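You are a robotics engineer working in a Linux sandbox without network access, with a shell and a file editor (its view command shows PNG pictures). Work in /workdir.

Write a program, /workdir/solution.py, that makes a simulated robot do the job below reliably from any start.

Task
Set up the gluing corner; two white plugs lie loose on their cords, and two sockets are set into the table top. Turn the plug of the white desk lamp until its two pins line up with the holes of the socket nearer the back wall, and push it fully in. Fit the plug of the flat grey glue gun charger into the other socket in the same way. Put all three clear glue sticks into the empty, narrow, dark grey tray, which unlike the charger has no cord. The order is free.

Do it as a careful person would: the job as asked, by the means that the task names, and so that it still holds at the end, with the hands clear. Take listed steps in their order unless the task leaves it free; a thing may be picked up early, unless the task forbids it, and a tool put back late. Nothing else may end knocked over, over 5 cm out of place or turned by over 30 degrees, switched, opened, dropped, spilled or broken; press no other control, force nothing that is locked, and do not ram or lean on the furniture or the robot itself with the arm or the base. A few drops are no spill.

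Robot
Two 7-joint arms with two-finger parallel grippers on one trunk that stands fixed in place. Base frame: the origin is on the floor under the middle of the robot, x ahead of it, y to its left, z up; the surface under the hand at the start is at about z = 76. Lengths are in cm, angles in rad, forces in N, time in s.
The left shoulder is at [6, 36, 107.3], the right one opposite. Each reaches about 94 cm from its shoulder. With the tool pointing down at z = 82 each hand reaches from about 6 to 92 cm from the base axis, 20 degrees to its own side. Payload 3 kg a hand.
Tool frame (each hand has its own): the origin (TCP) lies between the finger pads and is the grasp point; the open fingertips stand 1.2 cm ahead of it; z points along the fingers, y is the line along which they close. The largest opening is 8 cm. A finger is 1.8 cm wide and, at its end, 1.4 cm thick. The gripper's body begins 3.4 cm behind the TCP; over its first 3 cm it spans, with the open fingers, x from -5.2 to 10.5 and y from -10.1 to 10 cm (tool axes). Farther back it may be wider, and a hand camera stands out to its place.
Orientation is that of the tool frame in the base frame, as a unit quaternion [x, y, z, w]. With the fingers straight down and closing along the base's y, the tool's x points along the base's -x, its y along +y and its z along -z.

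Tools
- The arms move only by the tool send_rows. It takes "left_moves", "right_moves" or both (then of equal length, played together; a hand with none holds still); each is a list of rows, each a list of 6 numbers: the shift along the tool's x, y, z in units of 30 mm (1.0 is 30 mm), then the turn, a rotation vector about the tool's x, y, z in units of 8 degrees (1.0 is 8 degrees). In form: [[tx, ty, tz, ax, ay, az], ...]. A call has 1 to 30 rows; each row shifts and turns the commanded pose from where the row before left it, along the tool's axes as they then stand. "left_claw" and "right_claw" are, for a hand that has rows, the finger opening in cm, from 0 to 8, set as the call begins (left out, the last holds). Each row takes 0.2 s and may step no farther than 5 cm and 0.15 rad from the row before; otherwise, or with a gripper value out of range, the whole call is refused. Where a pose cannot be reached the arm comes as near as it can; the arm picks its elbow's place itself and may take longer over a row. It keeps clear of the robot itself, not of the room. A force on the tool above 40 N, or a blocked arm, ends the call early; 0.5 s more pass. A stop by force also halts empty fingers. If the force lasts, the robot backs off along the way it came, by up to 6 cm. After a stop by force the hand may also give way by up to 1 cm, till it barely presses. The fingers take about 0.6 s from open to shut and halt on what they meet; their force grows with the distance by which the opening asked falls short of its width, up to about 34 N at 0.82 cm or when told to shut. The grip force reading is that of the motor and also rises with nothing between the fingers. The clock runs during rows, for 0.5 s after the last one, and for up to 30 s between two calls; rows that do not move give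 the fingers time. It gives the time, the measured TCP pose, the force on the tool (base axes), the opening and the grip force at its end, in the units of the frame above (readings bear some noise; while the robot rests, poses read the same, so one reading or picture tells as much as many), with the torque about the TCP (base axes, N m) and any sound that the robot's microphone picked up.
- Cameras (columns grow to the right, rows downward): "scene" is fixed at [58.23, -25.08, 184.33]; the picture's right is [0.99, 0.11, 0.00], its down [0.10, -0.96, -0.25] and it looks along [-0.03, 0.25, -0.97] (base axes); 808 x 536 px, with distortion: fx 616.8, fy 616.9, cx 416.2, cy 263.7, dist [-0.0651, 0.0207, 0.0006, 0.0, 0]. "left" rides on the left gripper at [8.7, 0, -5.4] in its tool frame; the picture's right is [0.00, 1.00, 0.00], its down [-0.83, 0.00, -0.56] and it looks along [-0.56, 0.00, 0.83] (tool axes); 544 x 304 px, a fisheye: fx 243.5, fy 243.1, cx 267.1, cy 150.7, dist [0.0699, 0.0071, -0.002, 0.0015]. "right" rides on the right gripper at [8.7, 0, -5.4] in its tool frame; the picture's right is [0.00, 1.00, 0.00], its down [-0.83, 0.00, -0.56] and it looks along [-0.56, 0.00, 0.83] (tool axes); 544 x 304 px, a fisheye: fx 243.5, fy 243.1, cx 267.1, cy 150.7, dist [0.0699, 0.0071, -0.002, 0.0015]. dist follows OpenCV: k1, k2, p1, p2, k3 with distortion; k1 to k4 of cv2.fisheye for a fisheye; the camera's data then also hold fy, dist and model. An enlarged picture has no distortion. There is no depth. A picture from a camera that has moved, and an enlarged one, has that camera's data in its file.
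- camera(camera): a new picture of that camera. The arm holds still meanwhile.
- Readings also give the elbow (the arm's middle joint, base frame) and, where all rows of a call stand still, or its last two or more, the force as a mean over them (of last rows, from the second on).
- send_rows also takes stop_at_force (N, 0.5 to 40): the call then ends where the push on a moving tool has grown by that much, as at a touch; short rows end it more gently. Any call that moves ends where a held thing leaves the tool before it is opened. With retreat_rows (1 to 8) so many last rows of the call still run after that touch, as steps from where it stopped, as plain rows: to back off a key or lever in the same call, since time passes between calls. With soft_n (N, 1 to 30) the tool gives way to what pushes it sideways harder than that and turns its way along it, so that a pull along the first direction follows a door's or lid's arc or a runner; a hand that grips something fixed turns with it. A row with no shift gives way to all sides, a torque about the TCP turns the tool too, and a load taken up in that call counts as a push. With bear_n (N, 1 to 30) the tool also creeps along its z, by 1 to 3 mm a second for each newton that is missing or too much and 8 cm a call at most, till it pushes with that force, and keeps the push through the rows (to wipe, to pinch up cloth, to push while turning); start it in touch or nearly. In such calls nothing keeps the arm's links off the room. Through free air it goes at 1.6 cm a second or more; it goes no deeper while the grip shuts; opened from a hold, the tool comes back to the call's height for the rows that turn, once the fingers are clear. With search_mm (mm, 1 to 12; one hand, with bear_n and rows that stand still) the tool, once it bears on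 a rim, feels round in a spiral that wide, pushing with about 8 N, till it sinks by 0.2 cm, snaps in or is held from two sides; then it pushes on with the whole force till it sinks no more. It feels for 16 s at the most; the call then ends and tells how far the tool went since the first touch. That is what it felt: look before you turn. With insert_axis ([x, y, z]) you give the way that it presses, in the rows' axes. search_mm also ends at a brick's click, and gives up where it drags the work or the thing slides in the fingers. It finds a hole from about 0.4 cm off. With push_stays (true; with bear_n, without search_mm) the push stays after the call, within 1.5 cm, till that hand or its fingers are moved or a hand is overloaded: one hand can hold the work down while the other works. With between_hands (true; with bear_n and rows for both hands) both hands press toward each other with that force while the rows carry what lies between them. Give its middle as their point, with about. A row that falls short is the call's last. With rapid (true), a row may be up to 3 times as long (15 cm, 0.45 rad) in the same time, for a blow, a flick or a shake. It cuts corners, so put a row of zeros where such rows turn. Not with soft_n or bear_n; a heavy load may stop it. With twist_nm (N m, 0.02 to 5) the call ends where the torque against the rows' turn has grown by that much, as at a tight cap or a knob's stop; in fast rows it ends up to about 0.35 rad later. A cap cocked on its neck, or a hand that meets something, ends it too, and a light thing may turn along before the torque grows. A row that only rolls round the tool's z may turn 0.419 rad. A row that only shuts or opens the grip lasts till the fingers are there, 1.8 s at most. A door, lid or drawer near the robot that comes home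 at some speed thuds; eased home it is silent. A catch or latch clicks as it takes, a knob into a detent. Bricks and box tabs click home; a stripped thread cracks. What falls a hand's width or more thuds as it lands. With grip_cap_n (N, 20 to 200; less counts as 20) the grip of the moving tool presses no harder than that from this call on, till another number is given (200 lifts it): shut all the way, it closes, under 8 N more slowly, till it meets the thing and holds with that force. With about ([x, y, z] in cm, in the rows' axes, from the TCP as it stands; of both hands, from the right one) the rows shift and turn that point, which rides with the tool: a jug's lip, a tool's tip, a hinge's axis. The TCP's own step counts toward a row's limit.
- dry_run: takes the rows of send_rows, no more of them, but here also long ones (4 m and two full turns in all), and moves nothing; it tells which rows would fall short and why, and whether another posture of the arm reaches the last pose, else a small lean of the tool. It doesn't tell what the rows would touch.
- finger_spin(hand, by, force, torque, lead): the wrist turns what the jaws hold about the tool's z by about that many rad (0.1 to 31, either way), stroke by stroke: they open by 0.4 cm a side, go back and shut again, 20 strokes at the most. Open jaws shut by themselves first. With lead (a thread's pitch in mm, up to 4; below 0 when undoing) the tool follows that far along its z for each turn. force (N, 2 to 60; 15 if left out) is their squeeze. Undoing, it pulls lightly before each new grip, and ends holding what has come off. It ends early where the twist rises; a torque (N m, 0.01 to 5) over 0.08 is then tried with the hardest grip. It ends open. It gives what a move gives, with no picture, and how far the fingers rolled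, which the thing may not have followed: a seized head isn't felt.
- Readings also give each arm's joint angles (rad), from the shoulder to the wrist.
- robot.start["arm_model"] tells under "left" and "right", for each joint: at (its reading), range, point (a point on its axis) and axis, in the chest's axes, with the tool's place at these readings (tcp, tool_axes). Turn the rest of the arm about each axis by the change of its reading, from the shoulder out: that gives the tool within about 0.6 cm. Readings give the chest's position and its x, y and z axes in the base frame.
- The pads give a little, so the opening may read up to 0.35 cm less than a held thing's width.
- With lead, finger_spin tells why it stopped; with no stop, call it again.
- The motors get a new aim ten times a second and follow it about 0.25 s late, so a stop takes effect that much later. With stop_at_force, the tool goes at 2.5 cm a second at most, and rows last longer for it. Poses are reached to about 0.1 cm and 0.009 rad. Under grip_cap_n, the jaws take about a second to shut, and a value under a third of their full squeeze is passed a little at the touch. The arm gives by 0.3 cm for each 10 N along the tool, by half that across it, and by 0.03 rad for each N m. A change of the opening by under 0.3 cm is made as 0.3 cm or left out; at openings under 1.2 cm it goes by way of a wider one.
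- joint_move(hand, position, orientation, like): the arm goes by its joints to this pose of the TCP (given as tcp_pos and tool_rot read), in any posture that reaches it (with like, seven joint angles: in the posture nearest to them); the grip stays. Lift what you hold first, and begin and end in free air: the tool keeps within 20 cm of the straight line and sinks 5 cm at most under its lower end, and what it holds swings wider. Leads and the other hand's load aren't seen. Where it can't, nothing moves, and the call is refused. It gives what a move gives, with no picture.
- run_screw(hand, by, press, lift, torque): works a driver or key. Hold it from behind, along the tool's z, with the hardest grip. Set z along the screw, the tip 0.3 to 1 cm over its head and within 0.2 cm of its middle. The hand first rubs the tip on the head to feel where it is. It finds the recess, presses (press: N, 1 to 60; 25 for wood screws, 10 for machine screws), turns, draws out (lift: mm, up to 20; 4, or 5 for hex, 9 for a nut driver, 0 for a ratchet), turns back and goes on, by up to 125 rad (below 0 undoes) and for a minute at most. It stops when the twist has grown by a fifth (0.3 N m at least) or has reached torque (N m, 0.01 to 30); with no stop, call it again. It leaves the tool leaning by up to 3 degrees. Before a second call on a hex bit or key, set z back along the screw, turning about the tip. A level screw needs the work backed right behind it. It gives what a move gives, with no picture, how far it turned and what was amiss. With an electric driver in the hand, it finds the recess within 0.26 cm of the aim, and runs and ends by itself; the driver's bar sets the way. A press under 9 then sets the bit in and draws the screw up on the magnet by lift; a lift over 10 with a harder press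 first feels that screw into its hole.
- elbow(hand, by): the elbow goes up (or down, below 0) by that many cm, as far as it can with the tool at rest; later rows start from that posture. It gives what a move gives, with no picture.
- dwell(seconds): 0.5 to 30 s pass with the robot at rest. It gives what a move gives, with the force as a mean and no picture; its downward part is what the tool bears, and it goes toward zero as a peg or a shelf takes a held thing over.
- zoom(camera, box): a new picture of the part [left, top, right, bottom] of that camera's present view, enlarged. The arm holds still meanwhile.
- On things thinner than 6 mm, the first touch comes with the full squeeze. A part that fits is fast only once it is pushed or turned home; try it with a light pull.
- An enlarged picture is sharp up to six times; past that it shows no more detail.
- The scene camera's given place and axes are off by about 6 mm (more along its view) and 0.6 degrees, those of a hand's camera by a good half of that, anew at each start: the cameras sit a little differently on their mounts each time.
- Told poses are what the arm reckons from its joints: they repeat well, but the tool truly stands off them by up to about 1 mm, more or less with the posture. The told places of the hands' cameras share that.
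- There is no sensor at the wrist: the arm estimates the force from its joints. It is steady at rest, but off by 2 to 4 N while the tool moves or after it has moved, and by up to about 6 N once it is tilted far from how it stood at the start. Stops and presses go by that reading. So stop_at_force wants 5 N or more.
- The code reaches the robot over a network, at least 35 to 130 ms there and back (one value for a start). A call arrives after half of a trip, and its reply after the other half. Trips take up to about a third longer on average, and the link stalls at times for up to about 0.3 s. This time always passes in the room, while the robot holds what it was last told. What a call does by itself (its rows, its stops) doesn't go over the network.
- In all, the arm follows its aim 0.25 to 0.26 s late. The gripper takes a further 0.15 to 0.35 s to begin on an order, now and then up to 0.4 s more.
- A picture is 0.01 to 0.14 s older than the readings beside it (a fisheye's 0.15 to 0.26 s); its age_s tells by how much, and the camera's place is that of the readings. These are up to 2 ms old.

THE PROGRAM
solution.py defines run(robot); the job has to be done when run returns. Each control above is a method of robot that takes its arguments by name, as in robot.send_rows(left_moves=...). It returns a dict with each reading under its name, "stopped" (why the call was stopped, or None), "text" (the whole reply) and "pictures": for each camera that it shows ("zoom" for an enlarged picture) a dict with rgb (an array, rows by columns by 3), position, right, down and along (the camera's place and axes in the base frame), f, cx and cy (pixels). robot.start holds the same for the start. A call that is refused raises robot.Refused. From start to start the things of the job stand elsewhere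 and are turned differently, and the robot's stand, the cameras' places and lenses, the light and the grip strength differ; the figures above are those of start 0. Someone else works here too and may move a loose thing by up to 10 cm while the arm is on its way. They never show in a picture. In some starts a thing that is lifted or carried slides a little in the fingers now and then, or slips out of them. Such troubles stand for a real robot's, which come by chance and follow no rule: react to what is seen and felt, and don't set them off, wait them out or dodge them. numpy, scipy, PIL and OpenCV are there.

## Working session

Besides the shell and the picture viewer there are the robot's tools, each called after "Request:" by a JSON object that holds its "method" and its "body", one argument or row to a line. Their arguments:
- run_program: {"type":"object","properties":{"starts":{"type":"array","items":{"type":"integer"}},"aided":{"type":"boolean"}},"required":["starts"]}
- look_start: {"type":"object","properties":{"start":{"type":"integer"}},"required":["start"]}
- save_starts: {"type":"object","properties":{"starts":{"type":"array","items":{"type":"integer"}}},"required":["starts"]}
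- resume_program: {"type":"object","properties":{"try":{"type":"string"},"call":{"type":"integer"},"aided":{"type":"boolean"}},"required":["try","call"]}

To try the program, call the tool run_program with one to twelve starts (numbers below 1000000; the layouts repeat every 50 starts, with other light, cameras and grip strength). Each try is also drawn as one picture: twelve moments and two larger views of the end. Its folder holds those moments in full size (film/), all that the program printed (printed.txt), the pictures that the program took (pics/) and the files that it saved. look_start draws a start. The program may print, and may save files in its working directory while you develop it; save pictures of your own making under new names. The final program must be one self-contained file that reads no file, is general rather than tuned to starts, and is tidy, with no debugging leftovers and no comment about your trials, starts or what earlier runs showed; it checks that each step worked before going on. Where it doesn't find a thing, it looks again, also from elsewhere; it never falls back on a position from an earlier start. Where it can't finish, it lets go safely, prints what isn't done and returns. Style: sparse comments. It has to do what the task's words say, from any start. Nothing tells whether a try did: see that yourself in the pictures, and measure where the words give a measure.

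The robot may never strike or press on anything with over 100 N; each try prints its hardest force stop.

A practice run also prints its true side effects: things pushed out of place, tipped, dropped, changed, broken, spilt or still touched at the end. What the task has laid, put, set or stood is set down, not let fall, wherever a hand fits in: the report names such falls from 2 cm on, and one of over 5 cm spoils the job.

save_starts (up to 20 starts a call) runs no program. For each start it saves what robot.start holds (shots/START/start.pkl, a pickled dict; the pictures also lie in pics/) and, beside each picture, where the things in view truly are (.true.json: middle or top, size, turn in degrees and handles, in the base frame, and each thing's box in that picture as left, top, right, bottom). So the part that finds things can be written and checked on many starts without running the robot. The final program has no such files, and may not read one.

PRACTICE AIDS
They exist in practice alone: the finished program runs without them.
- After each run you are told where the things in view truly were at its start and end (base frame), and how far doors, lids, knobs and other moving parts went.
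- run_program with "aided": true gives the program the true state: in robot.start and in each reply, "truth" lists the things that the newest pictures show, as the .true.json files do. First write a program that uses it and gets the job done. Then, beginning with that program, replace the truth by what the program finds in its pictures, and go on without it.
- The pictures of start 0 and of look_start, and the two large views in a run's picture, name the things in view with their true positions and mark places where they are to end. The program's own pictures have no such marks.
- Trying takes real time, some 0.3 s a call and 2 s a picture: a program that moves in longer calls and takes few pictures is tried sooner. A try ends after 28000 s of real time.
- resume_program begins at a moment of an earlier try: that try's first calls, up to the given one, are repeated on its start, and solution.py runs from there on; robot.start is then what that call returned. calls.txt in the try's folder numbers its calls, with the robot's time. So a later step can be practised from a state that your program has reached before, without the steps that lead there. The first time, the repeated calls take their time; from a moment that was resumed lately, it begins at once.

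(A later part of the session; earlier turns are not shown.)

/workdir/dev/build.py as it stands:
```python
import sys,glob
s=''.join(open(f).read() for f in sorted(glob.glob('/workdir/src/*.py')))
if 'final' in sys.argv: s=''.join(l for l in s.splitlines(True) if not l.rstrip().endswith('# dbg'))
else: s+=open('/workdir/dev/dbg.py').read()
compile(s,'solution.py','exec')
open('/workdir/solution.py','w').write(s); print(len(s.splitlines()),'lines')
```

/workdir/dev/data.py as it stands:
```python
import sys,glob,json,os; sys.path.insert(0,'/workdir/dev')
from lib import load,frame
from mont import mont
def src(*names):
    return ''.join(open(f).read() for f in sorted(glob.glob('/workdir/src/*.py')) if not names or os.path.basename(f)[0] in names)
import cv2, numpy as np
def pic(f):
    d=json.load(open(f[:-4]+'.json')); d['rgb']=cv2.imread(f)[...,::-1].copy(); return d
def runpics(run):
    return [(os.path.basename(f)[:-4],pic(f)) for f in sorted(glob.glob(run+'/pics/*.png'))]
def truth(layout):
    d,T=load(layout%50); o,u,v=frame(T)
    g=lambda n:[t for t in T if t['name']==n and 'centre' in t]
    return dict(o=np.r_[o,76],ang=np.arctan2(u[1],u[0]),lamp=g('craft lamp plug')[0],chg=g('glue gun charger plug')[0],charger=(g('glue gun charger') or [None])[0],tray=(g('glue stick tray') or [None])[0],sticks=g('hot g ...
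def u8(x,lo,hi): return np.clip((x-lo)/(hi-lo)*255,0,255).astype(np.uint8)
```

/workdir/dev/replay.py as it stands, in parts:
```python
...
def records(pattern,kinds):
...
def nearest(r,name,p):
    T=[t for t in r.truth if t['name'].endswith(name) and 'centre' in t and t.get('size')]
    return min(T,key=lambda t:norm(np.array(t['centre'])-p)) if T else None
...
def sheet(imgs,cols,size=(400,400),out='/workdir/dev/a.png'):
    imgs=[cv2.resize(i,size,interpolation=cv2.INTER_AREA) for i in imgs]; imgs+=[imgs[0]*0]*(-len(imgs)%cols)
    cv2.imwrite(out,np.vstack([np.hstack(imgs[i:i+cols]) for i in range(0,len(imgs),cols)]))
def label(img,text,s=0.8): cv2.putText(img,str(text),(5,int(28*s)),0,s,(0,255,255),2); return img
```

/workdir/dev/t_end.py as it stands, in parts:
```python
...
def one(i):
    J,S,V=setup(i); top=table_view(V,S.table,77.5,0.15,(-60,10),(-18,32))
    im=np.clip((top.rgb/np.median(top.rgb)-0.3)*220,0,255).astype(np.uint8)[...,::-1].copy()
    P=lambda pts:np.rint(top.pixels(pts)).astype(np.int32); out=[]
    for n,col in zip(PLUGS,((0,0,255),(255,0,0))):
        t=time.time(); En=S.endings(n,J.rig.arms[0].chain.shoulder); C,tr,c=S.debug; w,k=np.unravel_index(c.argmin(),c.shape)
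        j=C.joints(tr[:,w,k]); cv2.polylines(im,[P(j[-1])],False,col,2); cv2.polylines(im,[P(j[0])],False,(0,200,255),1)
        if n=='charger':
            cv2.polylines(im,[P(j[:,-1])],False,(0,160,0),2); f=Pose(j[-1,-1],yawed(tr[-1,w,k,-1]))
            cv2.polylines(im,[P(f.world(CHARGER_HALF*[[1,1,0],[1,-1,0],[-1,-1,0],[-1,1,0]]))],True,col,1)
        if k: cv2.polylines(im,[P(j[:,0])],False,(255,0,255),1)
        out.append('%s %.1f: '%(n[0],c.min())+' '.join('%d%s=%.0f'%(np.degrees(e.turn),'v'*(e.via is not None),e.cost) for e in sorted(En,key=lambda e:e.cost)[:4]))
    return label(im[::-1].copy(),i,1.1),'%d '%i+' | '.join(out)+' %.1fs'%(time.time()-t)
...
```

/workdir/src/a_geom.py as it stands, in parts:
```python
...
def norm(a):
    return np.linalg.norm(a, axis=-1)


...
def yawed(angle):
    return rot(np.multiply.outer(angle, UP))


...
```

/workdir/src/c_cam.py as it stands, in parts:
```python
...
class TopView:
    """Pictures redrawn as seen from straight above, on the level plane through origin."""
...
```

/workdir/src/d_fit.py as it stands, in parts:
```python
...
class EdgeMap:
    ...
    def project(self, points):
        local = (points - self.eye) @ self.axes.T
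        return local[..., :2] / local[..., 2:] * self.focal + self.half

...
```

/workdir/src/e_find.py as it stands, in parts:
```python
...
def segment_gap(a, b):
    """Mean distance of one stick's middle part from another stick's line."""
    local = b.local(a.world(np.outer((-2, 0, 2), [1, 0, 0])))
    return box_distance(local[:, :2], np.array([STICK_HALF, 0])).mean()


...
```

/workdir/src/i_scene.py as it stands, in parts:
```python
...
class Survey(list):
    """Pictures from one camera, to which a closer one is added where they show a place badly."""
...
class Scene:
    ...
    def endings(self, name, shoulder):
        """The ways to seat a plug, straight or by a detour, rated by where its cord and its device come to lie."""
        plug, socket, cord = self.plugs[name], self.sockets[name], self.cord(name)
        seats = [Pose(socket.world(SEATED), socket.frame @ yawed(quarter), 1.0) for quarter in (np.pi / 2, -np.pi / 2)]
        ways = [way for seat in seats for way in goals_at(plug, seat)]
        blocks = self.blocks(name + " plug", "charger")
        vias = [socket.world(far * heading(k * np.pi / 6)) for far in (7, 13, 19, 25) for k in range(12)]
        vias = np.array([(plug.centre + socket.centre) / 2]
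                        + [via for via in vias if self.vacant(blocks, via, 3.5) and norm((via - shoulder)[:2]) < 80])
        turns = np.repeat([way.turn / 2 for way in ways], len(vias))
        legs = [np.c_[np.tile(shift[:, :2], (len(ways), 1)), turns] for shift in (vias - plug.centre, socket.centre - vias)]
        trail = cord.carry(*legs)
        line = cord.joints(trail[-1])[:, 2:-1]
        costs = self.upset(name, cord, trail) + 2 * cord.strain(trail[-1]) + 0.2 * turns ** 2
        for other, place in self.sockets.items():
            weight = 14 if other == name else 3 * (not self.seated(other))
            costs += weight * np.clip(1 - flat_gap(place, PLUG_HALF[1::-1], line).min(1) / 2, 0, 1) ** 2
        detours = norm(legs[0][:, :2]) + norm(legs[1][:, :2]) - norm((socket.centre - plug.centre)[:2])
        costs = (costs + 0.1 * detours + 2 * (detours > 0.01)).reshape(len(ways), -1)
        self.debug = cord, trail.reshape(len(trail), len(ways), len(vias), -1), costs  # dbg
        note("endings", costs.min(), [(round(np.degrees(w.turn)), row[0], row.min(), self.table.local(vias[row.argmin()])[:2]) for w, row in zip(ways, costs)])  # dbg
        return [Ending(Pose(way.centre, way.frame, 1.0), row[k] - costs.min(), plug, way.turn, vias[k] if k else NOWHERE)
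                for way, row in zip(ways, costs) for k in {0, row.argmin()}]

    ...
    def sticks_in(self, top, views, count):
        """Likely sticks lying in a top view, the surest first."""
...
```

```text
truly, at the start (base frame, cm): glue gun charger plug middle [61.3, 0.3, 78.1], turned 22.0 degrees; socket middle [72.8, -22.3, 75.8], turned -128.0 degrees; craft lamp plug middle [82.7, -21.0, 78.1], turned 159.0 degrees; socket middle [88.1, -34.3, 75.8], turned -128.0 degrees; hot glue stick middle [69.6, 33.1, 76.3], turned -53.0 degrees; glue stick tray top [60.6, 11.7, 76.2], turned -129.0 degrees; hot glue stick middle [39.4, -2.9, 76.3], turned -63.0 degrees; hot glue stick middle [54.9, 21.4, 76.3], turned 36.0 degrees; glue stick tray middle [60.6, 11.7, 76.9], turned -129.0 degrees; glue gun charger cord middle [65.7, -7.0, 77.4]; polishing cloth middle [48.6, -49.3, 88.3], its own corners [[46.6, -31.1, 88.3], [30.9, -50.5, 88.3], [50.4, -66.6, 88.3], [66.0, -47.2, 88.4]], 100% lying open; glue gun charger middle [73.6, -0.1, 77.0], turned -128.0 degrees; spray paint button middle [72.8, -51.5, 104.4], slid to -0.0 (shut 0.0, open 0.2); silver spray paint middle [72.8, -51.5, 95.8], turned -128.0 degrees; craft lamp cord middle [88.5, -19.5, 77.0]; silicone glue mat middle [86.1, 21.3, 76.1], turned -126.0 degrees
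truly, at the end (base frame, cm): glue gun charger plug middle [61.3, 0.3, 78.1], turned 22.0 degrees; socket middle [72.8, -22.3, 75.8], turned -128.0 degrees; craft lamp plug middle [82.7, -21.0, 78.1], turned 159.0 degrees; socket middle [88.1, -34.3, 75.8], turned -128.0 degrees; hot glue stick middle [59.4, 13.2, 76.5], turned -130.0 degrees; glue stick tray top [60.8, 11.6, 76.2], turned -129.0 degrees; hot glue stick middle [61.2, 11.6, 76.6], turned -130.0 degrees; hot glue stick middle [59.9, 12.3, 76.6], turned 52.0 degrees; craft lamp cord middle [88.5, -19.5, 77.0]; lamp key middle [97.4, -9.8, 78.0], slid to -0.0 (shut 0.0, open 0.2); craft lamp middle [101.2, -12.8, 95.9], turned -128.0 degrees; glue gun charger cord middle [65.7, -7.0, 77.4]; glue gun charger middle [73.6, -0.1, 77.0], turned -128.0 degrees; silver spray paint middle [72.8, -51.5, 95.8], turned -128.0 degrees; spray paint button middle [72.8, -51.5, 104.4], slid to -0.0 (shut 0.0, open 0.2); plain butterfly candle holder middle [110.7, 5.1, 81.4], turned -136.0 degrees
truly, parts that move: spray paint button slides from 0 (shut) to 2 (open) mm: -0 at the start, -0 to -0 on the way, -0 at the end; top craft chest drawer slides from 0 (shut) to 343 (open) mm: 0 at the start, 0 to 0 on the way, 0 at the end; glue gun trigger slides from 0 (shut) to 8 (open) mm: -0 at the start, -0 to -0 on the way, -0 at the end; glue gun switch slides from 0 (shut) to 7 (open) mm: 0 at the start, 0 to 0 on the way, 0 at the end; lamp key slides from 0 (shut) to 2 (open) mm: -0 at the start, -0 to -0 on the way, -0 at the end
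Traceback (most recent call last):
  File "solution.py", line 2293, in run
    job.work()
    ~~~~~~~~^^
  File "solution.py", line 2278, in work
    act()
    ~~~^^
  File "solution.py", line 2051, in connect
    plan = self.take(squared(scene.plugs[name]), lambda plug: self.plan_plug(blocks, name, endings, plug),
  File "solution.py", line 1949, in take
    thing, looked = look(arm, thing), True
                    ~~~~^^^^^^^^^^^^
  File "solution.py", line 1894, in look_at_plug
    dump("plug", view=view, plug=plug, scene=self.scene)  # dbg
    ~~~~^^^^^^^^^^^^^^^^^^^^^^^^^^^^^^^^^^^^^^^^^^^^^^^^
  File "solution.py", line 2348, in dump
    pickle.dump((kind, _S["n"], _S["truth"], _plain(things)), f)
    ~~~~~~~~~~~^^^^^^^^^^^^^^^^^^^^^^^^^^^^^^^^^^^^^^^^^^^^^^^^^
_pickle.PicklingError: Can't pickle <class '<run_path>.Cord'>: import of module '<run_path>' failed

start 325: the program crashed; ended at 114 s after 66 calls; force stops 0; side effects: none; picture: runs/017_start325/film.png
truly, at the start (base frame, cm): glue gun charger plug middle [68.3, -11.9, 78.1], turned -104.0 degrees; socket middle [73.1, -29.3, 75.8], turned -92.0 degrees; craft lamp plug middle [88.2, -18.5, 78.1], turned -127.0 degrees; socket middle [92.6, -30.1, 75.8], turned -92.0 degrees; hot glue stick middle [26.0, 19.7, 76.3], turned -77.0 degrees; glue stick tray top [39.8, -6.6, 76.2], turned -163.0 degrees; hot glue stick middle [26.2, -13.9, 76.3], turned 70.0 degrees; hot glue stick middle [25.5, -2.8, 76.3], turned 17.0 degrees; lamp arm middle [85.8, 16.8, 117.2], turned to -60.0 degrees (shut -60.0, open 60.0); silicone glue mat middle [58.5, 13.9, 76.1], turned -90.0 degrees; plain butterfly candle holder middle [87.9, 15.1, 81.4], turned -100.0 degrees; glue gun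 charger cord middle [63.9, -16.0, 78.3]; short candle glass middle [83.7, 34.8, 79.2], turned -92.0 degrees; glue gun charger middle [60.8, -10.8, 77.0], turned -92.0 degrees; glue stick tray middle [39.8, -6.6, 76.9], turned -163.0 degrees; glue gun trigger middle [38.8, 37.7, 83.6], slid to -0.0 (shut 0.0, open 0.8)
truly, at the end (base frame, cm): glue gun charger plug middle [68.3, -11.9, 78.1], turned -104.0 degrees; socket middle [73.1, -29.3, 75.8], turned -92.0 degrees; craft lamp plug middle [88.2, -18.5, 78.1], turned -127.0 degrees; socket middle [92.6, -30.1, 75.8], turned -92.0 degrees; hot glue stick middle [40.1, -7.3, 76.5], turned -164.0 degrees; glue stick tray top [39.8, -6.8, 76.2], turned -163.0 degrees; hot glue stick middle [39.9, -6.6, 76.6], turned 16.0 degrees; hot glue stick middle [39.6, -5.6, 76.6], turned 17.0 degrees; craft lamp cord middle [86.5, -16.9, 77.2]; craft lamp middle [90.6, -5.0, 95.9], turned -92.0 degrees; lamp key middle [85.8, -4.8, 78.0], slid to -0.0 (shut 0.0, open 0.2); glue gun trigger middle [38.8, 37.7, 83.6], slid to -0.0 (shut 0.0, open 0.8); glue gun charger cord middle [63.9, -16.0, 78.3]; cordless glue gun middle [38.7, 35.9, 82.4], turned -92.0 degrees; glue gun charger middle [60.8, -10.8, 77.0], turned -92.0 degrees; three-stone rhinestone strip middle [53.9, 53.7, 76.1], turned -146.0 degrees
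truly, parts that move: lamp arm turns from -60 (shut) to 60 (open) degrees: -60 at the start, -60 to -60 on the way, -60 at the end; glue gun trigger slides from 0 (shut) to 8 (open) mm: -0 at the start, -0 to -0 on the way, -0 at the end; spray paint button slides from 0 (shut) to 2 (open) mm: -0 at the start, -0 to -0 on the way, -0 at the end; lamp key slides from 0 (shut) to 2 (open) mm: -0 at the start, -0 to -0 on the way, -0 at the end; glue gun switch slides from 0 (shut) to 7 (open) mm: 0 at the start, 0 to 0 on the way, 0 at the end
Traceback (most recent call last):
  File "solution.py", line 2293, in run
    job.work()
    ~~~~~~~~^^
  File "solution.py", line 2278, in work
    act()
    ~~~^^
  File "solution.py", line 2051, in connect
    plan = self.take(squared(scene.plugs[name]), lambda plug: self.plan_plug(blocks, name, endings, plug),
  File "solution.py", line 1949, in take
    thing, looked = look(arm, thing), True
                    ~~~~^^^^^^^^^^^^
  File "solution.py", line 1894, in look_at_plug
    dump("plug", view=view, plug=plug, scene=self.scene)  # dbg
    ~~~~^^^^^^^^^^^^^^^^^^^^^^^^^^^^^^^^^^^^^^^^^^^^^^^^
  File "solution.py", line 2348, in dump
    pickle.dump((kind, _S["n"], _S["truth"], _plain(things)), f)
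    ~~~~~~~~~~~^^^^^^^^^^^^^^^^^^^^^^^^^^^^^^^^^^^^^^^^^^^^^^^^^
_pickle.PicklingError: Can't pickle <class '<run_path>.Cord'>: import of module '<run_path>' failed

start 326: the program crashed; ended at 105 s after 70 calls; force stops 0; side effects: none; picture: runs/017_start326/film.png
truly, at the start (base frame, cm): glue gun charger plug middle [77.3, -26.7, 78.1], turned 153.0 degrees; socket middle [72.6, -23.4, 75.8], turned -130.0 degrees; craft lamp plug middle [90.0, -23.7, 78.1], turned -125.0 degrees; socket middle [87.6, -35.9, 75.8], turned -130.0 degrees; hot glue stick middle [78.8, 30.0, 76.3], turned -112.0 degrees; glue stick tray top [56.3, 15.5, 76.2], turned -112.0 degrees; hot glue stick middle [50.5, 23.5, 76.3], turned -100.0 degrees; hot glue stick middle [63.2, 32.6, 76.3], turned 55.0 degrees; polishing cloth middle [47.7, -49.8, 88.3], its own corners [[46.2, -31.5, 88.3], [29.9, -50.4, 88.3], [48.9, -67.1, 88.3], [65.1, -48.2, 88.4]], 100% lying open; silver spray paint middle [71.7, -52.6, 95.8], turned -130.0 degrees; glue stick tray middle [56.3, 15.5, 76.9], turned -112.0 degrees; glue gun charger cord middle [79.2, -17.8, 78.3]; spray bottle middle [62.0, -62.8, 101.5], turned -130.0 degrees; craft lamp cord middle [89.1, -22.6, 77.1]; silicone glue mat middle [87.2, 19.7, 76.1], turned -127.0 degrees; glue gun charger middle [86.8, -8.9, 77.1], turned -119.0 degrees
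truly, at the end (base frame, cm): glue gun charger plug middle [77.3, -26.7, 78.1], turned 153.0 degrees; socket middle [72.6, -23.4, 75.8], turned -130.0 degrees; craft lamp plug middle [90.0, -23.7, 78.1], turned -125.0 degrees; socket middle [87.6, -35.9, 75.8], turned -130.0 degrees; hot glue stick middle [57.8, 15.0, 76.6], turned -114.0 degrees; glue stick tray top [56.4, 15.4, 76.2], turned -111.0 degrees; hot glue stick middle [54.4, 16.4, 76.6], turned -111.0 degrees; hot glue stick middle [56.4, 15.5, 76.5], turned 68.0 degrees; craft lamp cord middle [89.1, -22.6, 77.1]; glue gun charger cord middle [79.2, -17.8, 78.3]; craft lamp middle [101.2, -14.7, 95.9], turned -130.0 degrees; lamp key middle [97.5, -11.7, 78.0], slid to -0.0 (shut 0.0, open 0.2); glue gun charger middle [86.8, -8.9, 77.1], turned -119.0 degrees; silver spray paint middle [71.7, -52.6, 95.8], turned -130.0 degrees; plain butterfly candle holder middle [111.3, 2.9, 81.4], turned -138.0 degrees; silicone glue mat middle [87.2, 19.7, 76.1], turned -127.0 degrees
truly, parts that move: lamp key slides from 0 (shut) to 2 (open) mm: -0 at the start, -0 to -0 on the way, -0 at the end; top craft chest drawer slides from 0 (shut) to 343 (open) mm: 0 at the start, 0 to 0 on the way, 0 at the end; glue gun switch slides from 0 (shut) to 7 (open) mm: 0 at the start, 0 to 0 on the way, 0 at the end; glue gun trigger slides from 0 (shut) to 8 (open) mm: -0 at the start, -0 to -0 on the way, -0 at the end
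Traceback (most recent call last):
  File "solution.py", line 2293, in run
    job.work()
    ~~~~~~~~^^
  File "solution.py", line 2278, in work
    act()
    ~~~^^
  File "solution.py", line 2051, in connect
    plan = self.take(squared(scene.plugs[name]), lambda plug: self.plan_plug(blocks, name, endings, plug),
  File "solution.py", line 1949, in take
    thing, looked = look(arm, thing), True
                    ~~~~^^^^^^^^^^^^
  File "solution.py", line 1894, in look_at_plug
    dump("plug", view=view, plug=plug, scene=self.scene)  # dbg
    ~~~~^^^^^^^^^^^^^^^^^^^^^^^^^^^^^^^^^^^^^^^^^^^^^^^^
  File "solution.py", line 2348, in dump
    pickle.dump((kind, _S["n"], _S["truth"], _plain(things)), f)
    ~~~~~~~~~~~^^^^^^^^^^^^^^^^^^^^^^^^^^^^^^^^^^^^^^^^^^^^^^^^^
_pickle.PicklingError: Can't pickle <class '<run_path>.Cord'>: import of module '<run_path>' failed

start 328: the program crashed; ended at 95 s after 62 calls; force stops 0; side effects: none; picture: runs/017_start328/film.png
truly, at the start (base frame, cm): glue gun charger plug middle [60.6, -2.3, 78.1], turned -146.0 degrees; socket middle [75.0, -34.4, 75.8], turned -130.0 degrees; craft lamp plug middle [92.3, -17.2, 78.1], turned -22.0 degrees; socket middle [89.9, -46.9, 75.8], turned -130.0 degrees; hot glue stick middle [71.1, 27.0, 76.3], turned -173.0 degrees; glue stick tray top [67.5, 7.3, 76.2], turned 15.0 degrees; hot glue stick middle [49.3, -0.8, 76.3], turned 36.0 degrees; hot glue stick middle [58.8, 23.1, 76.3], turned 78.0 degrees; polishing cloth middle [49.9, -60.6, 88.3], its own corners [[48.5, -42.3, 88.3], [32.1, -61.1, 88.3], [51.0, -77.9, 88.3], [67.4, -59.1, 88.4]], 100% lying open; glue gun charger middle [51.1, -15.0, 77.0], turned 61.0 degrees; glue stick tray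 middle [67.5, 7.3, 76.9], turned 15.0 degrees; spray paint button middle [73.9, -63.6, 104.4], slid to -0.0 (shut 0.0, open 0.2); silver spray paint middle [73.9, -63.6, 95.8], turned -130.0 degrees; glue gun charger cord middle [55.0, -1.8, 78.6]; glue gun switch middle [90.1, 41.2, 89.1], slid to 0.0 (shut 0.0, open 0.7); glue gun trigger middle [88.9, 39.7, 83.6], slid to -0.0 (shut 0.0, open 0.8)
truly, at the end (base frame, cm): glue gun charger plug middle [60.6, -2.3, 78.1], turned -146.0 degrees; socket middle [75.0, -34.4, 75.8], turned -130.0 degrees; craft lamp plug middle [92.3, -17.2, 78.1], turned -22.0 degrees; socket middle [89.9, -46.9, 75.8], turned -130.0 degrees; hot glue stick middle [67.8, 6.7, 76.6], turned -165.0 degrees; glue stick tray top [67.5, 7.1, 76.2], turned 15.0 degrees; hot glue stick middle [49.3, -0.8, 76.3], turned 36.0 degrees; hot glue stick middle [67.0, 9.3, 76.6], turned 15.0 degrees; lamp key middle [100.0, -22.8, 78.0], slid to -0.0 (shut 0.0, open 0.2); craft lamp cord middle [92.0, -28.1, 77.2]; craft lamp middle [103.7, -25.9, 95.9], turned -130.0 degrees; plain butterfly candle holder middle [113.9, -8.3, 81.4], turned -138.0 degrees; silicone glue mat middle [89.9, 8.7, 76.1], turned -128.0 degrees; glue stick tray middle [67.5, 7.1, 76.9], turned 15.0 degrees; lamp arm middle [113.3, -5.7, 117.2], turned to -60.0 degrees (shut -60.0, open 60.0); short candle glass middle [122.6, 9.8, 79.2], turned -130.0 degrees
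truly, parts that move: spray paint button slides from 0 (shut) to 2 (open) mm: -0 at the start, -0 to -0 on the way, -0 at the end; glue gun switch slides from 0 (shut) to 7 (open) mm: 0 at the start, 0 to 0 on the way, 0 at the end; glue gun trigger slides from 0 (shut) to 8 (open) mm: -0 at the start, -0 to -0 on the way, -0 at the end; lamp key slides from 0 (shut) to 2 (open) mm: -0 at the start, -0 to -0 on the way, -0 at the end; top craft chest drawer slides from 0 (shut) to 343 (open) mm: 0 at the start, 0 to 0 on the way, 0 at the end; lamp arm turns from -60 (shut) to 60 (open) degrees: -60 at the start, -60 to -60 on the way, -60 at the end
Setback (sticks): no grasp was found
Traceback (most recent call last):
  File "solution.py", line 2293, in run
    job.work()
    ~~~~~~~~^^
  File "solution.py", line 2278, in work
    act()
    ~~~^^
  File "solution.py", line 2051, in connect
    plan = self.take(squared(scene.plugs[name]), lambda plug: self.plan_plug(blocks, name, endings, plug),
  File "solution.py", line 1949, in take
    thing, looked = look(arm, thing), True
                    ~~~~^^^^^^^^^^^^
  File "solution.py", line 1894, in look_at_plug
    dump("plug", view=view, plug=plug, scene=self.scene)  # dbg
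    ~~~~^^^^^^^^^^^^^^^^^^^^^^^^^^^^^^^^^^^^^^^^^^^^^^^^
  File "solution.py", line 2348, in dump
    pickle.dump((kind, _S["n"], _S["truth"], _plain(things)), f)
    ~~~~~~~~~~~^^^^^^^^^^^^^^^^^^^^^^^^^^^^^^^^^^^^^^^^^^^^^^^^^
_pickle.PicklingError: Can't pickle <class '<run_path>.Cord'>: import of module '<run_path>' failed

start 330: the program crashed; ended at 111 s after 66 calls; force stops 0; side effects: none; picture: runs/017_start330/film.png
truly, at the start (base frame, cm): glue gun charger plug middle [57.5, -24.0, 78.1], turned 150.0 degrees; socket middle [74.4, -19.5, 75.8], turned -94.0 degrees; craft lamp plug middle [85.4, -8.2, 78.1], turned -25.0 degrees; socket middle [93.9, -20.8, 75.8], turned -94.0 degrees; hot glue stick middle [31.2, 6.4, 76.3], turned -157.0 degrees; glue stick tray top [44.5, 4.1, 76.2], turned -162.0 degrees; hot glue stick middle [38.8, -22.2, 76.3], turned 40.0 degrees; hot glue stick middle [36.2, 16.5, 76.3], turned -55.0 degrees; polishing cloth middle [69.8, -55.5, 88.3], its own corners [[57.8, -41.6, 88.3], [55.8, -66.5, 88.3], [80.9, -68.8, 88.3], [82.9, -43.9, 88.4]], 100% lying open; silicone glue mat middle [60.9, 24.0, 76.1], turned -91.0 degrees; glue gun charger middle [62.7, -0.7, 77.0], turned -94.0 degrees; glue gun charger cord middle [62.3, -14.9, 77.3]; glue stick tray middle [44.5, 4.1, 76.9], turned -162.0 degrees; spray paint button middle [90.9, -43.7, 104.4], slid to -0.0 (shut 0.0, open 0.2); lamp arm middle [88.3, 26.3, 117.2], turned to -60.0 degrees (shut -60.0, open 60.0); silver spray paint middle [90.9, -43.7, 95.8], turned -94.0 degrees
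truly, at the end (base frame, cm): glue gun charger plug middle [57.5, -24.0, 78.1], turned 150.0 degrees; socket middle [74.4, -19.5, 75.8], turned -94.0 degrees; craft lamp plug middle [85.4, -8.2, 78.1], turned -25.0 degrees; socket middle [93.9, -20.8, 75.8], turned -94.0 degrees; hot glue stick middle [45.0, 2.7, 76.6], turned -158.0 degrees; glue stick tray top [44.7, 3.3, 76.2], turned -161.0 degrees; hot glue stick middle [44.3, 3.5, 76.6], turned 22.0 degrees; hot glue stick middle [43.7, 5.2, 76.5], turned 21.0 degrees; craft lamp cord middle [86.8, -10.7, 77.3]; lamp key middle [87.8, 4.6, 78.0], slid to -0.0 (shut 0.0, open 0.2); craft lamp middle [92.5, 4.3, 95.9], turned -94.0 degrees; glue gun switch middle [41.9, 50.3, 89.1], slid to 0.0 (shut 0.0, open 0.7); glue gun trigger middle [41.8, 48.4, 83.6], slid to -0.0 (shut 0.0, open 0.8); cordless glue gun middle [41.7, 46.5, 82.4], turned -94.0 degrees; glue gun charger cord middle [62.3, -14.9, 77.3]; glue gun charger middle [62.7, -0.7, 77.0], turned -94.0 degrees
truly, parts that move: spray paint button slides from 0 (shut) to 2 (open) mm: -0 at the start, -0 to -0 on the way, -0 at the end; lamp arm turns from -60 (shut) to 60 (open) degrees: -60 at the start, -60 to -60 on the way, -60 at the end; lamp key slides from 0 (shut) to 2 (open) mm: -0 at the start, -0 to -0 on the way, -0 at the end; glue gun switch slides from 0 (shut) to 7 (open) mm: 0 at the start, 0 to 0 on the way, 0 at the end; glue gun trigger slides from 0 (shut) to 8 (open) mm: -0 at the start, -0 to -0 on the way, -0 at the end
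Traceback (most recent call last):
  File "solution.py", line 2293, in run
    job.work()
    ~~~~~~~~^^
  File "solution.py", line 2278, in work
    act()
    ~~~^^
  File "solution.py", line 2051, in connect
    plan = self.take(squared(scene.plugs[name]), lambda plug: self.plan_plug(blocks, name, endings, plug),
  File "solution.py", line 1949, in take
    thing, looked = look(arm, thing), True
                    ~~~~^^^^^^^^^^^^
  File "solution.py", line 1894, in look_at_plug
    dump("plug", view=view, plug=plug, scene=self.scene)  # dbg
    ~~~~^^^^^^^^^^^^^^^^^^^^^^^^^^^^^^^^^^^^^^^^^^^^^^^^
  File "solution.py", line 2348, in dump
    pickle.dump((kind, _S["n"], _S["truth"], _plain(things)), f)
    ~~~~~~~~~~~^^^^^^^^^^^^^^^^^^^^^^^^^^^^^^^^^^^^^^^^^^^^^^^^^
_pickle.PicklingError: Can't pickle <class '<run_path>.Cord'>: import of module '<run_path>' failed

start 331: the program crashed; ended at 122 s after 73 calls; force stops 0; side effects: none; picture: runs/017_start331/film.png
truly, at the start (base frame, cm): glue gun charger plug middle [49.2, -24.8, 78.1], turned 140.0 degrees; socket middle [74.9, -27.8, 75.8], turned -94.0 degrees; craft lamp plug middle [79.4, 1.1, 78.1], turned 53.0 degrees; socket middle [94.3, -29.2, 75.8], turned -94.0 degrees; hot glue stick middle [32.1, 15.5, 76.3], turned 68.0 degrees; glue stick tray top [43.5, -7.5, 76.2], turned -33.0 degrees; hot glue stick middle [37.7, -17.9, 76.3], turned 26.0 degrees; hot glue stick middle [27.0, 1.1, 76.3], turned -37.0 degrees; silicone glue mat middle [61.7, 15.9, 76.1], turned -92.0 degrees; glue gun charger cord middle [57.9, -20.0, 77.5]; lamp arm middle [89.1, 17.9, 117.2], turned to -60.0 degrees (shut -60.0, open 60.0); glue gun trigger middle [42.8, 40.4, 83.6], slid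 to -0.0 (shut 0.0, open 0.8); cordless glue gun middle [42.6, 38.5, 82.4], turned -94.0 degrees; glue stick tray middle [43.5, -7.5, 76.9], turned -33.0 degrees; glue gun charger middle [63.2, -8.9, 77.0], turned -94.0 degrees; plain butterfly candle holder middle [91.1, 16.1, 81.4], turned -102.0 degrees
truly, at the end (base frame, cm): glue gun charger plug middle [49.2, -24.8, 78.1], turned 140.0 degrees; socket middle [74.9, -27.8, 75.8], turned -94.0 degrees; craft lamp plug middle [79.4, 1.1, 78.1], turned 53.0 degrees; socket middle [94.3, -29.2, 75.8], turned -94.0 degrees; hot glue stick middle [44.4, -6.3, 76.6], turned 151.0 degrees; glue stick tray top [43.7, -7.3, 76.2], turned -33.0 degrees; hot glue stick middle [43.6, -6.8, 76.6], turned -30.0 degrees; hot glue stick middle [44.5, -8.8, 77.4], turned -33.0 degrees; lamp key middle [88.4, -3.7, 78.0], slid to -0.0 (shut 0.0, open 0.2); craft lamp cord middle [86.3, -8.3, 77.3]; craft lamp middle [93.1, -4.1, 95.9], turned -94.0 degrees; plain butterfly candle holder middle [91.1, 16.1, 81.4], turned -102.0 degrees; glue gun charger middle [63.2, -8.9, 77.0], turned -94.0 degrees; glue gun trigger middle [42.8, 40.4, 83.6], slid to -0.0 (shut 0.0, open 0.8); silicone glue mat middle [61.7, 15.9, 76.1], turned -92.0 degrees; cordless glue gun middle [42.6, 38.5, 82.4], turned -94.0 degrees
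truly, parts that move: lamp arm turns from -60 (shut) to 60 (open) degrees: -60 at the start, -60 to -60 on the way, -60 at the end; glue gun trigger slides from 0 (shut) to 8 (open) mm: -0 at the start, -0 to -0 on the way, -0 at the end; lamp key slides from 0 (shut) to 2 (open) mm: -0 at the start, -0 to -0 on the way, -0 at the end
Setback (sticks): no grasp was found
Traceback (most recent call last):
  File "solution.py", line 2293, in run
    job.work()
    ~~~~~~~~^^
  File "solution.py", line 2278, in work
    act()
    ~~~^^
  File "solution.py", line 2051, in connect
    plan = self.take(squared(scene.plugs[name]), lambda plug: self.plan_plug(blocks, name, endings, plug),
  File "solution.py", line 1949, in take
    thing, looked = look(arm, thing), True
                    ~~~~^^^^^^^^^^^^
  File "solution.py", line 1894, in look_at_plug
    dump("plug", view=view, plug=plug, scene=self.scene)  # dbg
    ~~~~^^^^^^^^^^^^^^^^^^^^^^^^^^^^^^^^^^^^^^^^^^^^^^^^
  File "solution.py", line 2348, in dump
    pickle.dump((kind, _S["n"], _S["truth"], _plain(things)), f)
    ~~~~~~~~~~~^^^^^^^^^^^^^^^^^^^^^^^^^^^^^^^^^^^^^^^^^^^^^^^^^
_pickle.PicklingError: Can't pickle <class '<run_path>.Cord'>: import of module '<run_path>' failed
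```

```bash
cd /workdir && sed -i 's/        self.debug = cord, trail.reshape/        globals()["DEBUG"] = cord, trail.reshape/' src/i_scene.py && sed -i "s/C,tr,c=S.debug/C,tr,c=Scene.endings.__globals__['DEBUG']/" dev/t_end.py && python3 dev/build.py; for r in 316 317 321 328 331; do echo "== $r"; grep -v "travel\|carry cost\|calibrate\|socket\|plug\|endings\|table\|glue stick tray\|\] boxes" runs/017_start$r/log.txt | cut -c1-190 | sed 's/TRUTH hot glue//' | grep -v "lamps"; done; grep -h lamps runs/017_*/log.txt | grep "^\[1[01] \|^\[[0-9] " | cut -c1-150
```

```text
2348 lines
== 316
[18 10s] sticks (((-61.70 39.70) 1.00) ((-47.80 12.40) 0.40) ((-48.70 20.90) 0.07) ((-58.30 -4.20) 1.00) ((-57.80 17.80) 1.00) ((-31.70 20.30) 0.35) ((-33.20 5.70) 0.03) ((-23.90 -0.70) 0.10
[18 10s] STEP sticks
[18 10s] plan left 1.41 grasp [0.00 0.00 1.27] 30.00 skew 0.00 goal [-48.47 17.63 -0.20] turn 32.41
[21 31s] sticks (((-55.00 37.80) 0.20) ((-52.60 34.70) 0.20) ((-53.50 43.00) -0.37))
[21 31s] SETBACK the glue stick is not where it was
[31 36s] sticks (((-61.70 39.70) 0.70) ((-48.80 20.90) 0.11) ((-47.90 12.30) 0.40) ((-31.80 20.30) 0.35) ((-58.30 -4.20) 1.00) ((-57.80 17.90) 1.00) ((-33.20 5.90) 0.08) ((-23.90 0.70) 0.11)
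[31 36s] STEP lamp
[31 36s] plan right 4.15 grasp [0.00 0.00 0.70] 25.00 skew 0.00 goal [0.00 0.00 1.20] turn -8.62
== 317
[19 11s] sticks (((-56.50 19.60) 0.49) ((-61.70 39.90) 1.00) ((-68.10 50.80) 1.00) ((-51.00 13.50) 0.27) ((-38.60 15.90) 0.39) ((-43.70 4.50) -0.35) ((-30.00 18.90) 0.01) ((-41.90 11.70) 1.0
[19 11s] STEP sticks
[19 11s] plan left 1.33 grasp [0.00 0.00 1.27] 30.00 skew 0.00 goal [-52.51 16.36 -0.20] turn 26.18
[22 30s] sticks (((-62.20 40.10) 1.00) ((-56.70 50.00) 0.51) ((-71.80 47.70) 1.00))
[22 30s]        stick err [0.07 -0.07 0.05] z 76.30 yaw err -0.50 tilt 0.00 true 0
[22 30s] plan left 1.07 grasp [0.00 0.00 1.27] 30.00 skew 0.00 goal [-52.51 16.36 -0.20] turn 26.18
[27 38s] tray [-0.92 0.08 0.00] 0.78 0.57
[27 38s]        stick err [0.24 0.07 0.07] z 80.10 yaw err -0.44 tilt 0.28 true 1
[33 44s] plan right 2.02 grasp [0.00 0.00 1.17] -15.00 skew 0.00 goal [-54.37 17.42 0.55] turn -7.32
[36 56s] sticks (((-68.30 51.00) 1.00) ((-60.30 40.60) 0.00) ((-72.10 52.70) -0.12))
[36 56s]        stick err [0.47 -0.13 0.05] z 76.30 yaw err -1.14 tilt 0.00 true 0
[36 56s] plan right 1.37 grasp [0.00 0.00 1.17] -15.00 skew 0.00 goal [-54.37 17.42 0.55] turn -6.74
[41 65s] tray [0.25 -0.72 0.00] 0.80 0.57
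[41 65s]        stick err [0.23 0.03 0.05] z 80.90 yaw err 0.10 tilt 0.38 true 3
[47 71s] plan left 2.30 grasp [2.00 0.00 1.17] -15.00 skew 0.00 goal [-53.62 16.20 0.55] turn -85.18
[47 71s] park right 0 [51.15 51.30 51.10 51.61 51.21 51.43] [0.00 0.00 0.01 0.15 0.00 0.00]
[52 84s] sticks (((-38.90 16.30) 0.65) ((-51.90 12.20) -0.69) ((-45.60 3.30) 0.14))
[52 84s] SETBACK the glue stick is not where it was
[62 89s] sticks (((-55.20 19.70) 0.49) ((-49.70 13.60) 0.32) ((-43.70 3.90) 0.31) ((-38.60 16.00) 0.52) ((-40.10 7.70) 0.35) ((-41.90 11.70) 0.70) ((-30.10 19.00) -0.05) ((-40.80 0.30) -0.02
[62 89s] STEP lamp
[62 89s] plan right 2.73 grasp [0.00 0.00 0.70] -30.00 skew 0.00 goal [0.00 0.00 1.20] turn -9.81
== 321
[19 11s] sticks (((-66.70 22.70) 1.00) ((-27.70 13.50) 0.30) ((-61.10 39.90) 1.00) ((-32.30 6.80) 1.00) ((-55.10 57.00) 0.22) ((-70.40 -4.30) 1.00) ((-24.30 0.70) 0.46) ((-59.40 55.40) 0.18)
[19 11s] STEP sticks
[19 11s] plan left 1.34 grasp [0.00 0.00 1.27] 30.00 skew 0.00 goal [-54.48 26.05 -0.20] turn 39.00
[22 31s] sticks (((-58.50 16.00) 0.21) ((-66.40 22.60) 1.00) ((-62.50 18.30) 0.10))
[22 31s]        stick err [0.26 0.02 0.05] z 76.30 yaw err -0.50 tilt 0.00 true 0
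[22 31s] plan left 1.02 grasp [0.00 0.00 1.27] 30.00 skew 0.00 goal [-54.48 26.05 -0.20] turn 39.00
[27 40s] tray [0.23 -0.33 0.00] 0.79 0.57
[27 40s]        stick err [0.20 -0.03 -0.00] z 80.20 yaw err -0.70 tilt 0.43 true 0
[33 46s] plan left 1.67 grasp [0.00 0.00 1.27] 30.00 skew 0.00 goal [-54.20 24.34 0.55] turn 88.01
[35 51s] sticks (((-59.80 28.70) 0.68) ((-60.70 39.70) 1.00) ((-55.30 41.80) 0.08))
[35 51s]        stick err [0.31 0.10 0.05] z 76.30 yaw err 0.50 tilt 0.00 true 0
[35 51s] plan left 1.36 grasp [0.00 0.00 1.27] 30.00 skew 0.00 goal [-54.20 24.34 0.55] turn 88.01
[40 62s] tray [0.07 0.55 0.00] 0.81 0.57
[40 62s]        stick err [-0.12 0.03 -0.02] z 81.00 yaw err 0.18 tilt 0.26 true 3
[45 68s] SETBACK no grasp was found
[56 72s] sticks (((-55.50 56.90) 0.13) ((-27.70 13.50) 0.32) ((-32.30 6.80) 0.70) ((-70.40 -4.30) 1.00) ((-72.70 39.20) 0.20) ((-24.30 0.70) 0.46) ((-54.30 21.40) 0.50) ((-41.30 54.50) 0.22)
[56 72s] STEP lamp
[56 72s] plan right 6.64 grasp [0.00 0.00 0.70] 39.00 skew 22.00 goal [0.00 0.00 1.20] turn 78.84
== 328
[20 10s] sticks (((-48.00 24.70) 0.37) ((-53.70 -0.60) 0.29) ((-61.90 44.60) 1.00) ((-55.40 28.50) 0.44) ((-60.70 9.10) 0.21) ((-69.00 33.60) 1.00) ((-45.50 0.10) 0.55) ((-54.80 57.00) 0.28)
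[20 10s] STEP sticks
[20 10s] plan left 1.40 grasp [0.00 0.00 1.17] -15.00 skew 0.00 goal [-51.27 26.32 -0.20] turn 8.18
[23 29s] sticks (((-61.80 44.40) 0.95) ((-53.60 49.40) -0.33) ((-60.40 32.80) 0.07))
[23 29s]        stick err [0.03 -0.26 0.05] z 76.30 yaw err -0.36 tilt 0.00 true 0
[23 29s] plan left 1.10 grasp [0.00 0.00 1.17] -15.00 skew 0.00 goal [-51.27 26.32 -0.20] turn 9.04
[28 38s] tray [0.15 0.44 0.00] 0.82 0.57
[28 38s]        stick err [-0.02 -0.04 -0.04] z 80.30 yaw err -0.34 tilt 0.42 true 0
[34 44s] plan left 1.53 grasp [0.00 0.00 1.27] 30.00 skew 0.00 goal [-52.59 27.56 0.55] turn -63.86
[36 49s] sticks (((-69.30 33.80) 0.87) ((-54.70 30.80) -0.08) ((-69.30 33.90) 0.63))
[36 49s]        stick err [-0.19 0.30 0.05] z 76.30 yaw err -1.36 tilt 0.00 true 0
[36 49s] plan left 1.26 grasp [0.00 0.00 1.27] 30.00 skew 0.00 goal [-52.59 27.56 0.55] turn -62.14
[41 59s] tray [0.26 -0.42 0.00] 0.83 0.57
[41 59s]        stick err [0.24 0.02 0.00] z 80.90 yaw err -0.23 tilt 0.15 true 1
[46 64s] SETBACK no grasp was found
[59 68s] sticks (((-55.50 28.10) 0.52) ((-48.00 24.50) 0.30) ((-53.70 -0.60) 0.32) ((-60.80 8.90) 0.34) ((-45.60 0.20) 0.39) ((-54.80 56.80) 0.23) ((-24.00 0.70) 0.16) ((-45.20 40.10) -0.81)
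[59 68s] STEP lamp
[59 68s] plan right 16.38 grasp [0.00 0.00 0.40] 52.00 skew 0.00 goal [-26.43 16.60 2.24] turn 30.00
== 331
[17 11s] sticks (((-65.80 40.60) 1.00) ((-69.90 25.60) 1.00) ((-57.70 7.30) 1.00) ((-36.70 17.00) 0.29) ((-51.60 22.00) 0.59) ((-55.50 56.60) 0.15) ((-40.80 -0.30) 0.19) ((-38.30 -7.80) -0.6
[17 11s] STEP sticks
[17 11s] plan left 1.77 grasp [0.00 0.00 1.27] 30.00 skew 0.00 goal [-52.43 18.65 -0.20] turn 78.82
[20 31s] sticks (((-65.30 40.10) 1.00) ((-72.50 44.00) 0.15) ((-60.70 41.30) 0.15))
[20 31s]        stick err [0.25 -0.04 0.05] z 76.30 yaw err 0.36 tilt 0.00 true 0
[20 31s] plan left 1.41 grasp [0.00 0.00 1.27] 30.00 skew 0.00 goal [-52.43 18.65 -0.20] turn 78.82
[25 42s] tray [0.31 -0.03 0.00] 0.75 0.56
[25 42s]        stick err [-0.08 -0.01 -0.03] z 80.30 yaw err 0.16 tilt 0.16 true 2
[30 47s] plan left 1.25 grasp [0.00 0.00 1.27] 30.00 skew 0.00 goal [-52.77 17.41 0.55] turn 5.90
[32 50s] sticks (((-59.50 20.90) 0.30) ((-70.80 26.30) 0.87) ((-69.70 25.40) 0.59))
[32 50s]        stick err [-1.17 0.95 0.05] z 76.30 yaw err 0.36 tilt 0.00 true 0
[32 50s] plan left 1.04 grasp [0.00 0.00 1.27] 30.00 skew 0.00 goal [-52.77 17.41 0.55] turn 5.90
[37 59s] tray [0.17 0.41 0.00] 0.86 0.56
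[37 59s]        stick err [-1.35 0.78 0.02] z 81.10 yaw err 0.84 tilt 0.45 true 1
[42 64s] plan left 1.25 grasp [0.00 0.00 1.27] 30.00 skew 0.00 goal [-52.31 18.45 0.55] turn -58.48
[44 68s] sticks (((-57.30 7.20) 1.00) ((-56.50 16.30) -0.33) ((-55.50 15.70) 0.11))
[44 68s]        stick err [0.23 -0.07 0.05] z 76.30 yaw err -0.43 tilt 0.00 true 0
[44 68s] plan left 1.25 grasp [0.00 0.00 1.17] 15.00 skew 0.00 goal [-52.31 18.45 0.55] turn -59.05
[49 77s] tray [-0.45 -0.54 0.00] 0.63 0.56
[49 77s]        stick err [0.19 -0.16 -0.00] z 80.90 yaw err 0.43 tilt 0.38 true 2
[51 80s]    stopped: stopped in row 3 (left hand): the force on the tool changed by as much as was asked; the commanded pose now li
[63 87s] sticks (((-28.50 18.10) 0.96) ((-37.10 16.80) 0.75) ((-51.40 22.20) 0.46) ((-55.10 56.20) 0.18) ((-38.70 -7.90) 0.70) ((-42.10 1.90) -0.02) ((-39.60 4.70) 0.03) ((-40.80 -0.10) 0.08
[63 87s] STEP sticks
[63 87s] SETBACK no grasp was found
[71 87s] sticks (((-28.50 17.80) 0.66) ((-37.00 16.80) 0.23) ((-51.40 22.20) 0.47) ((-55.10 56.10) 0.09) ((-42.10 1.90) -0.04) ((-39.00 -7.70) 0.09) ((-39.00 4.70) -0.01) ((-24.10 0.50) 0.08
[71 87s] STEP lamp
[71 87s] plan right 9.90 grasp [0.00 0.60 0.55] 45.00 skew 22.00 goal [0.00 0.00 1.20] turn 33.17
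[7 3s] lamps (((-3.80 23.60 -0.90) 164 0.79) ((-13.40 -13.20 11.10) 166 0.22))
[7 3s] lamps (((-3.60 23.80 -0.90) 166 0.76) ((-5.00 -11.60 11.10) -153 0.22))
[7 4s] lamps (((-3.80 24.20 -0.90) 171 0.81) ((-6.20 -18.20 11.10) -76 0.51))
[7 4s] lamps (((-3.60 23.60 -0.90) 167 0.78) ((-8.60 -11.00 11.10) -165 0.22))
[7 4s] lamps (((-4.40 23.80 -0.90) 170 0.82) ((-5.40 -18.60 11.10) -78 0.39))
[7 4s] lamps (((-4.00 24.00 -0.90) 169 0.80) ((-7.00 -18.20 11.10) -67 0.48))
[7 3s] lamps (((-3.80 23.60 -0.90) 166 0.80) ((-5.40 -11.40 11.10) -151 0.23))
[7 4s] lamps (((-4.00 24.20 -0.90) 172 0.82) ((-6.00 -18.00 11.10) -77 0.47))
[7 3s] lamps (((-3.40 23.80 -0.90) 170 0.73) ((-6.60 -11.40 11.10) -145 0.23))
[7 3s] lamps (((-3.80 23.20 -0.90) 166 0.79) ((-14.20 -12.60 11.10) 169 0.20))
[7 4s] lamps (((-4.00 24.00 -0.90) 169 0.80) ((-6.60 -18.60 11.10) -72 0.32))
[7 4s] lamps (((-3.80 24.20 -0.90) 170 0.81) ((-6.00 -18.40 11.10) -73 0.47))
```

```bash
cd /workdir/dev && cat > t_st.py <<'E'
from replay import *
rows=[];imgs=[]
for r in records('01[5-7]_*',['stick']):
    t=nearest(r,'stick',r.stick.centre)
    if not t or norm(r.stick.centre-t['centre'])>3: print('false',r.start,r.n); continue
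    V=Survey(None,[r.view]); top=TopView(V,r.stick.centre,0.0,(-11,11),(-11,11),0.1)
    f=[o for o in r.scene.sticks_in(top,V,3) if segment_gap(o,r.stick)<2]
    ax=yawed(np.radians(t['yaw'])); ax=ax*np.sign(ax[:,0]@(r.stick.centre-r.view.position)); a=(r.stick.centre-t['centre'])@ax; b=(f[0].centre-t['centre'])@ax if f else np.full(3,np.nan)
    rows.append([a[0],a[1],b[0],b[1]])
    if not abs(b[0])<0.6:
        print(r.start,r.n,a,b); im=r.view.rgb[...,::-1].astype(float); im=np.clip((im/np.median(im)-1)*500+128,0,255).astype(np.uint8).copy()
        for s in (-5,5): cv2.circle(im,tuple(r.view.project(np.array(t['centre'])+s*ax[:,0]).astype(int).tolist()),10,(0,0,255),1)
        imgs.append(label(im,'%d/%d'%(r.start,r.n)))
R=np.array(rows); print(len(R),np.nanmean(R,0),np.nanstd(R,0),np.nanmax(abs(R),0))
for r in list(records('017_start33*',['tray']))[2:6]: imgs.append(r.view.rgb[...,::-1].copy())
sheet(imgs,4,(390,390))
E
python3 t_st.py
```

```text
13 33 [-0.07 -0.1   0.05] [nan nan nan]
211 31 [-0.85  0.93  0.05] [-0.66  0.23  0.05]
29 33 [ 0.19 -0.44 -0.05] [nan nan nan]
316 21 [-0.24  0.13  0.05] [nan nan nan]
317 52 [0.31 0.23 0.05] [nan nan nan]
331 32 [-0.32  0.02  0.05] [-1.51  0.05  0.05]
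84 [-0.02 -0.04  0.08  0.03] [0.35 0.37 0.25 0.2 ] [1.13 1.12 1.51 0.43]
```

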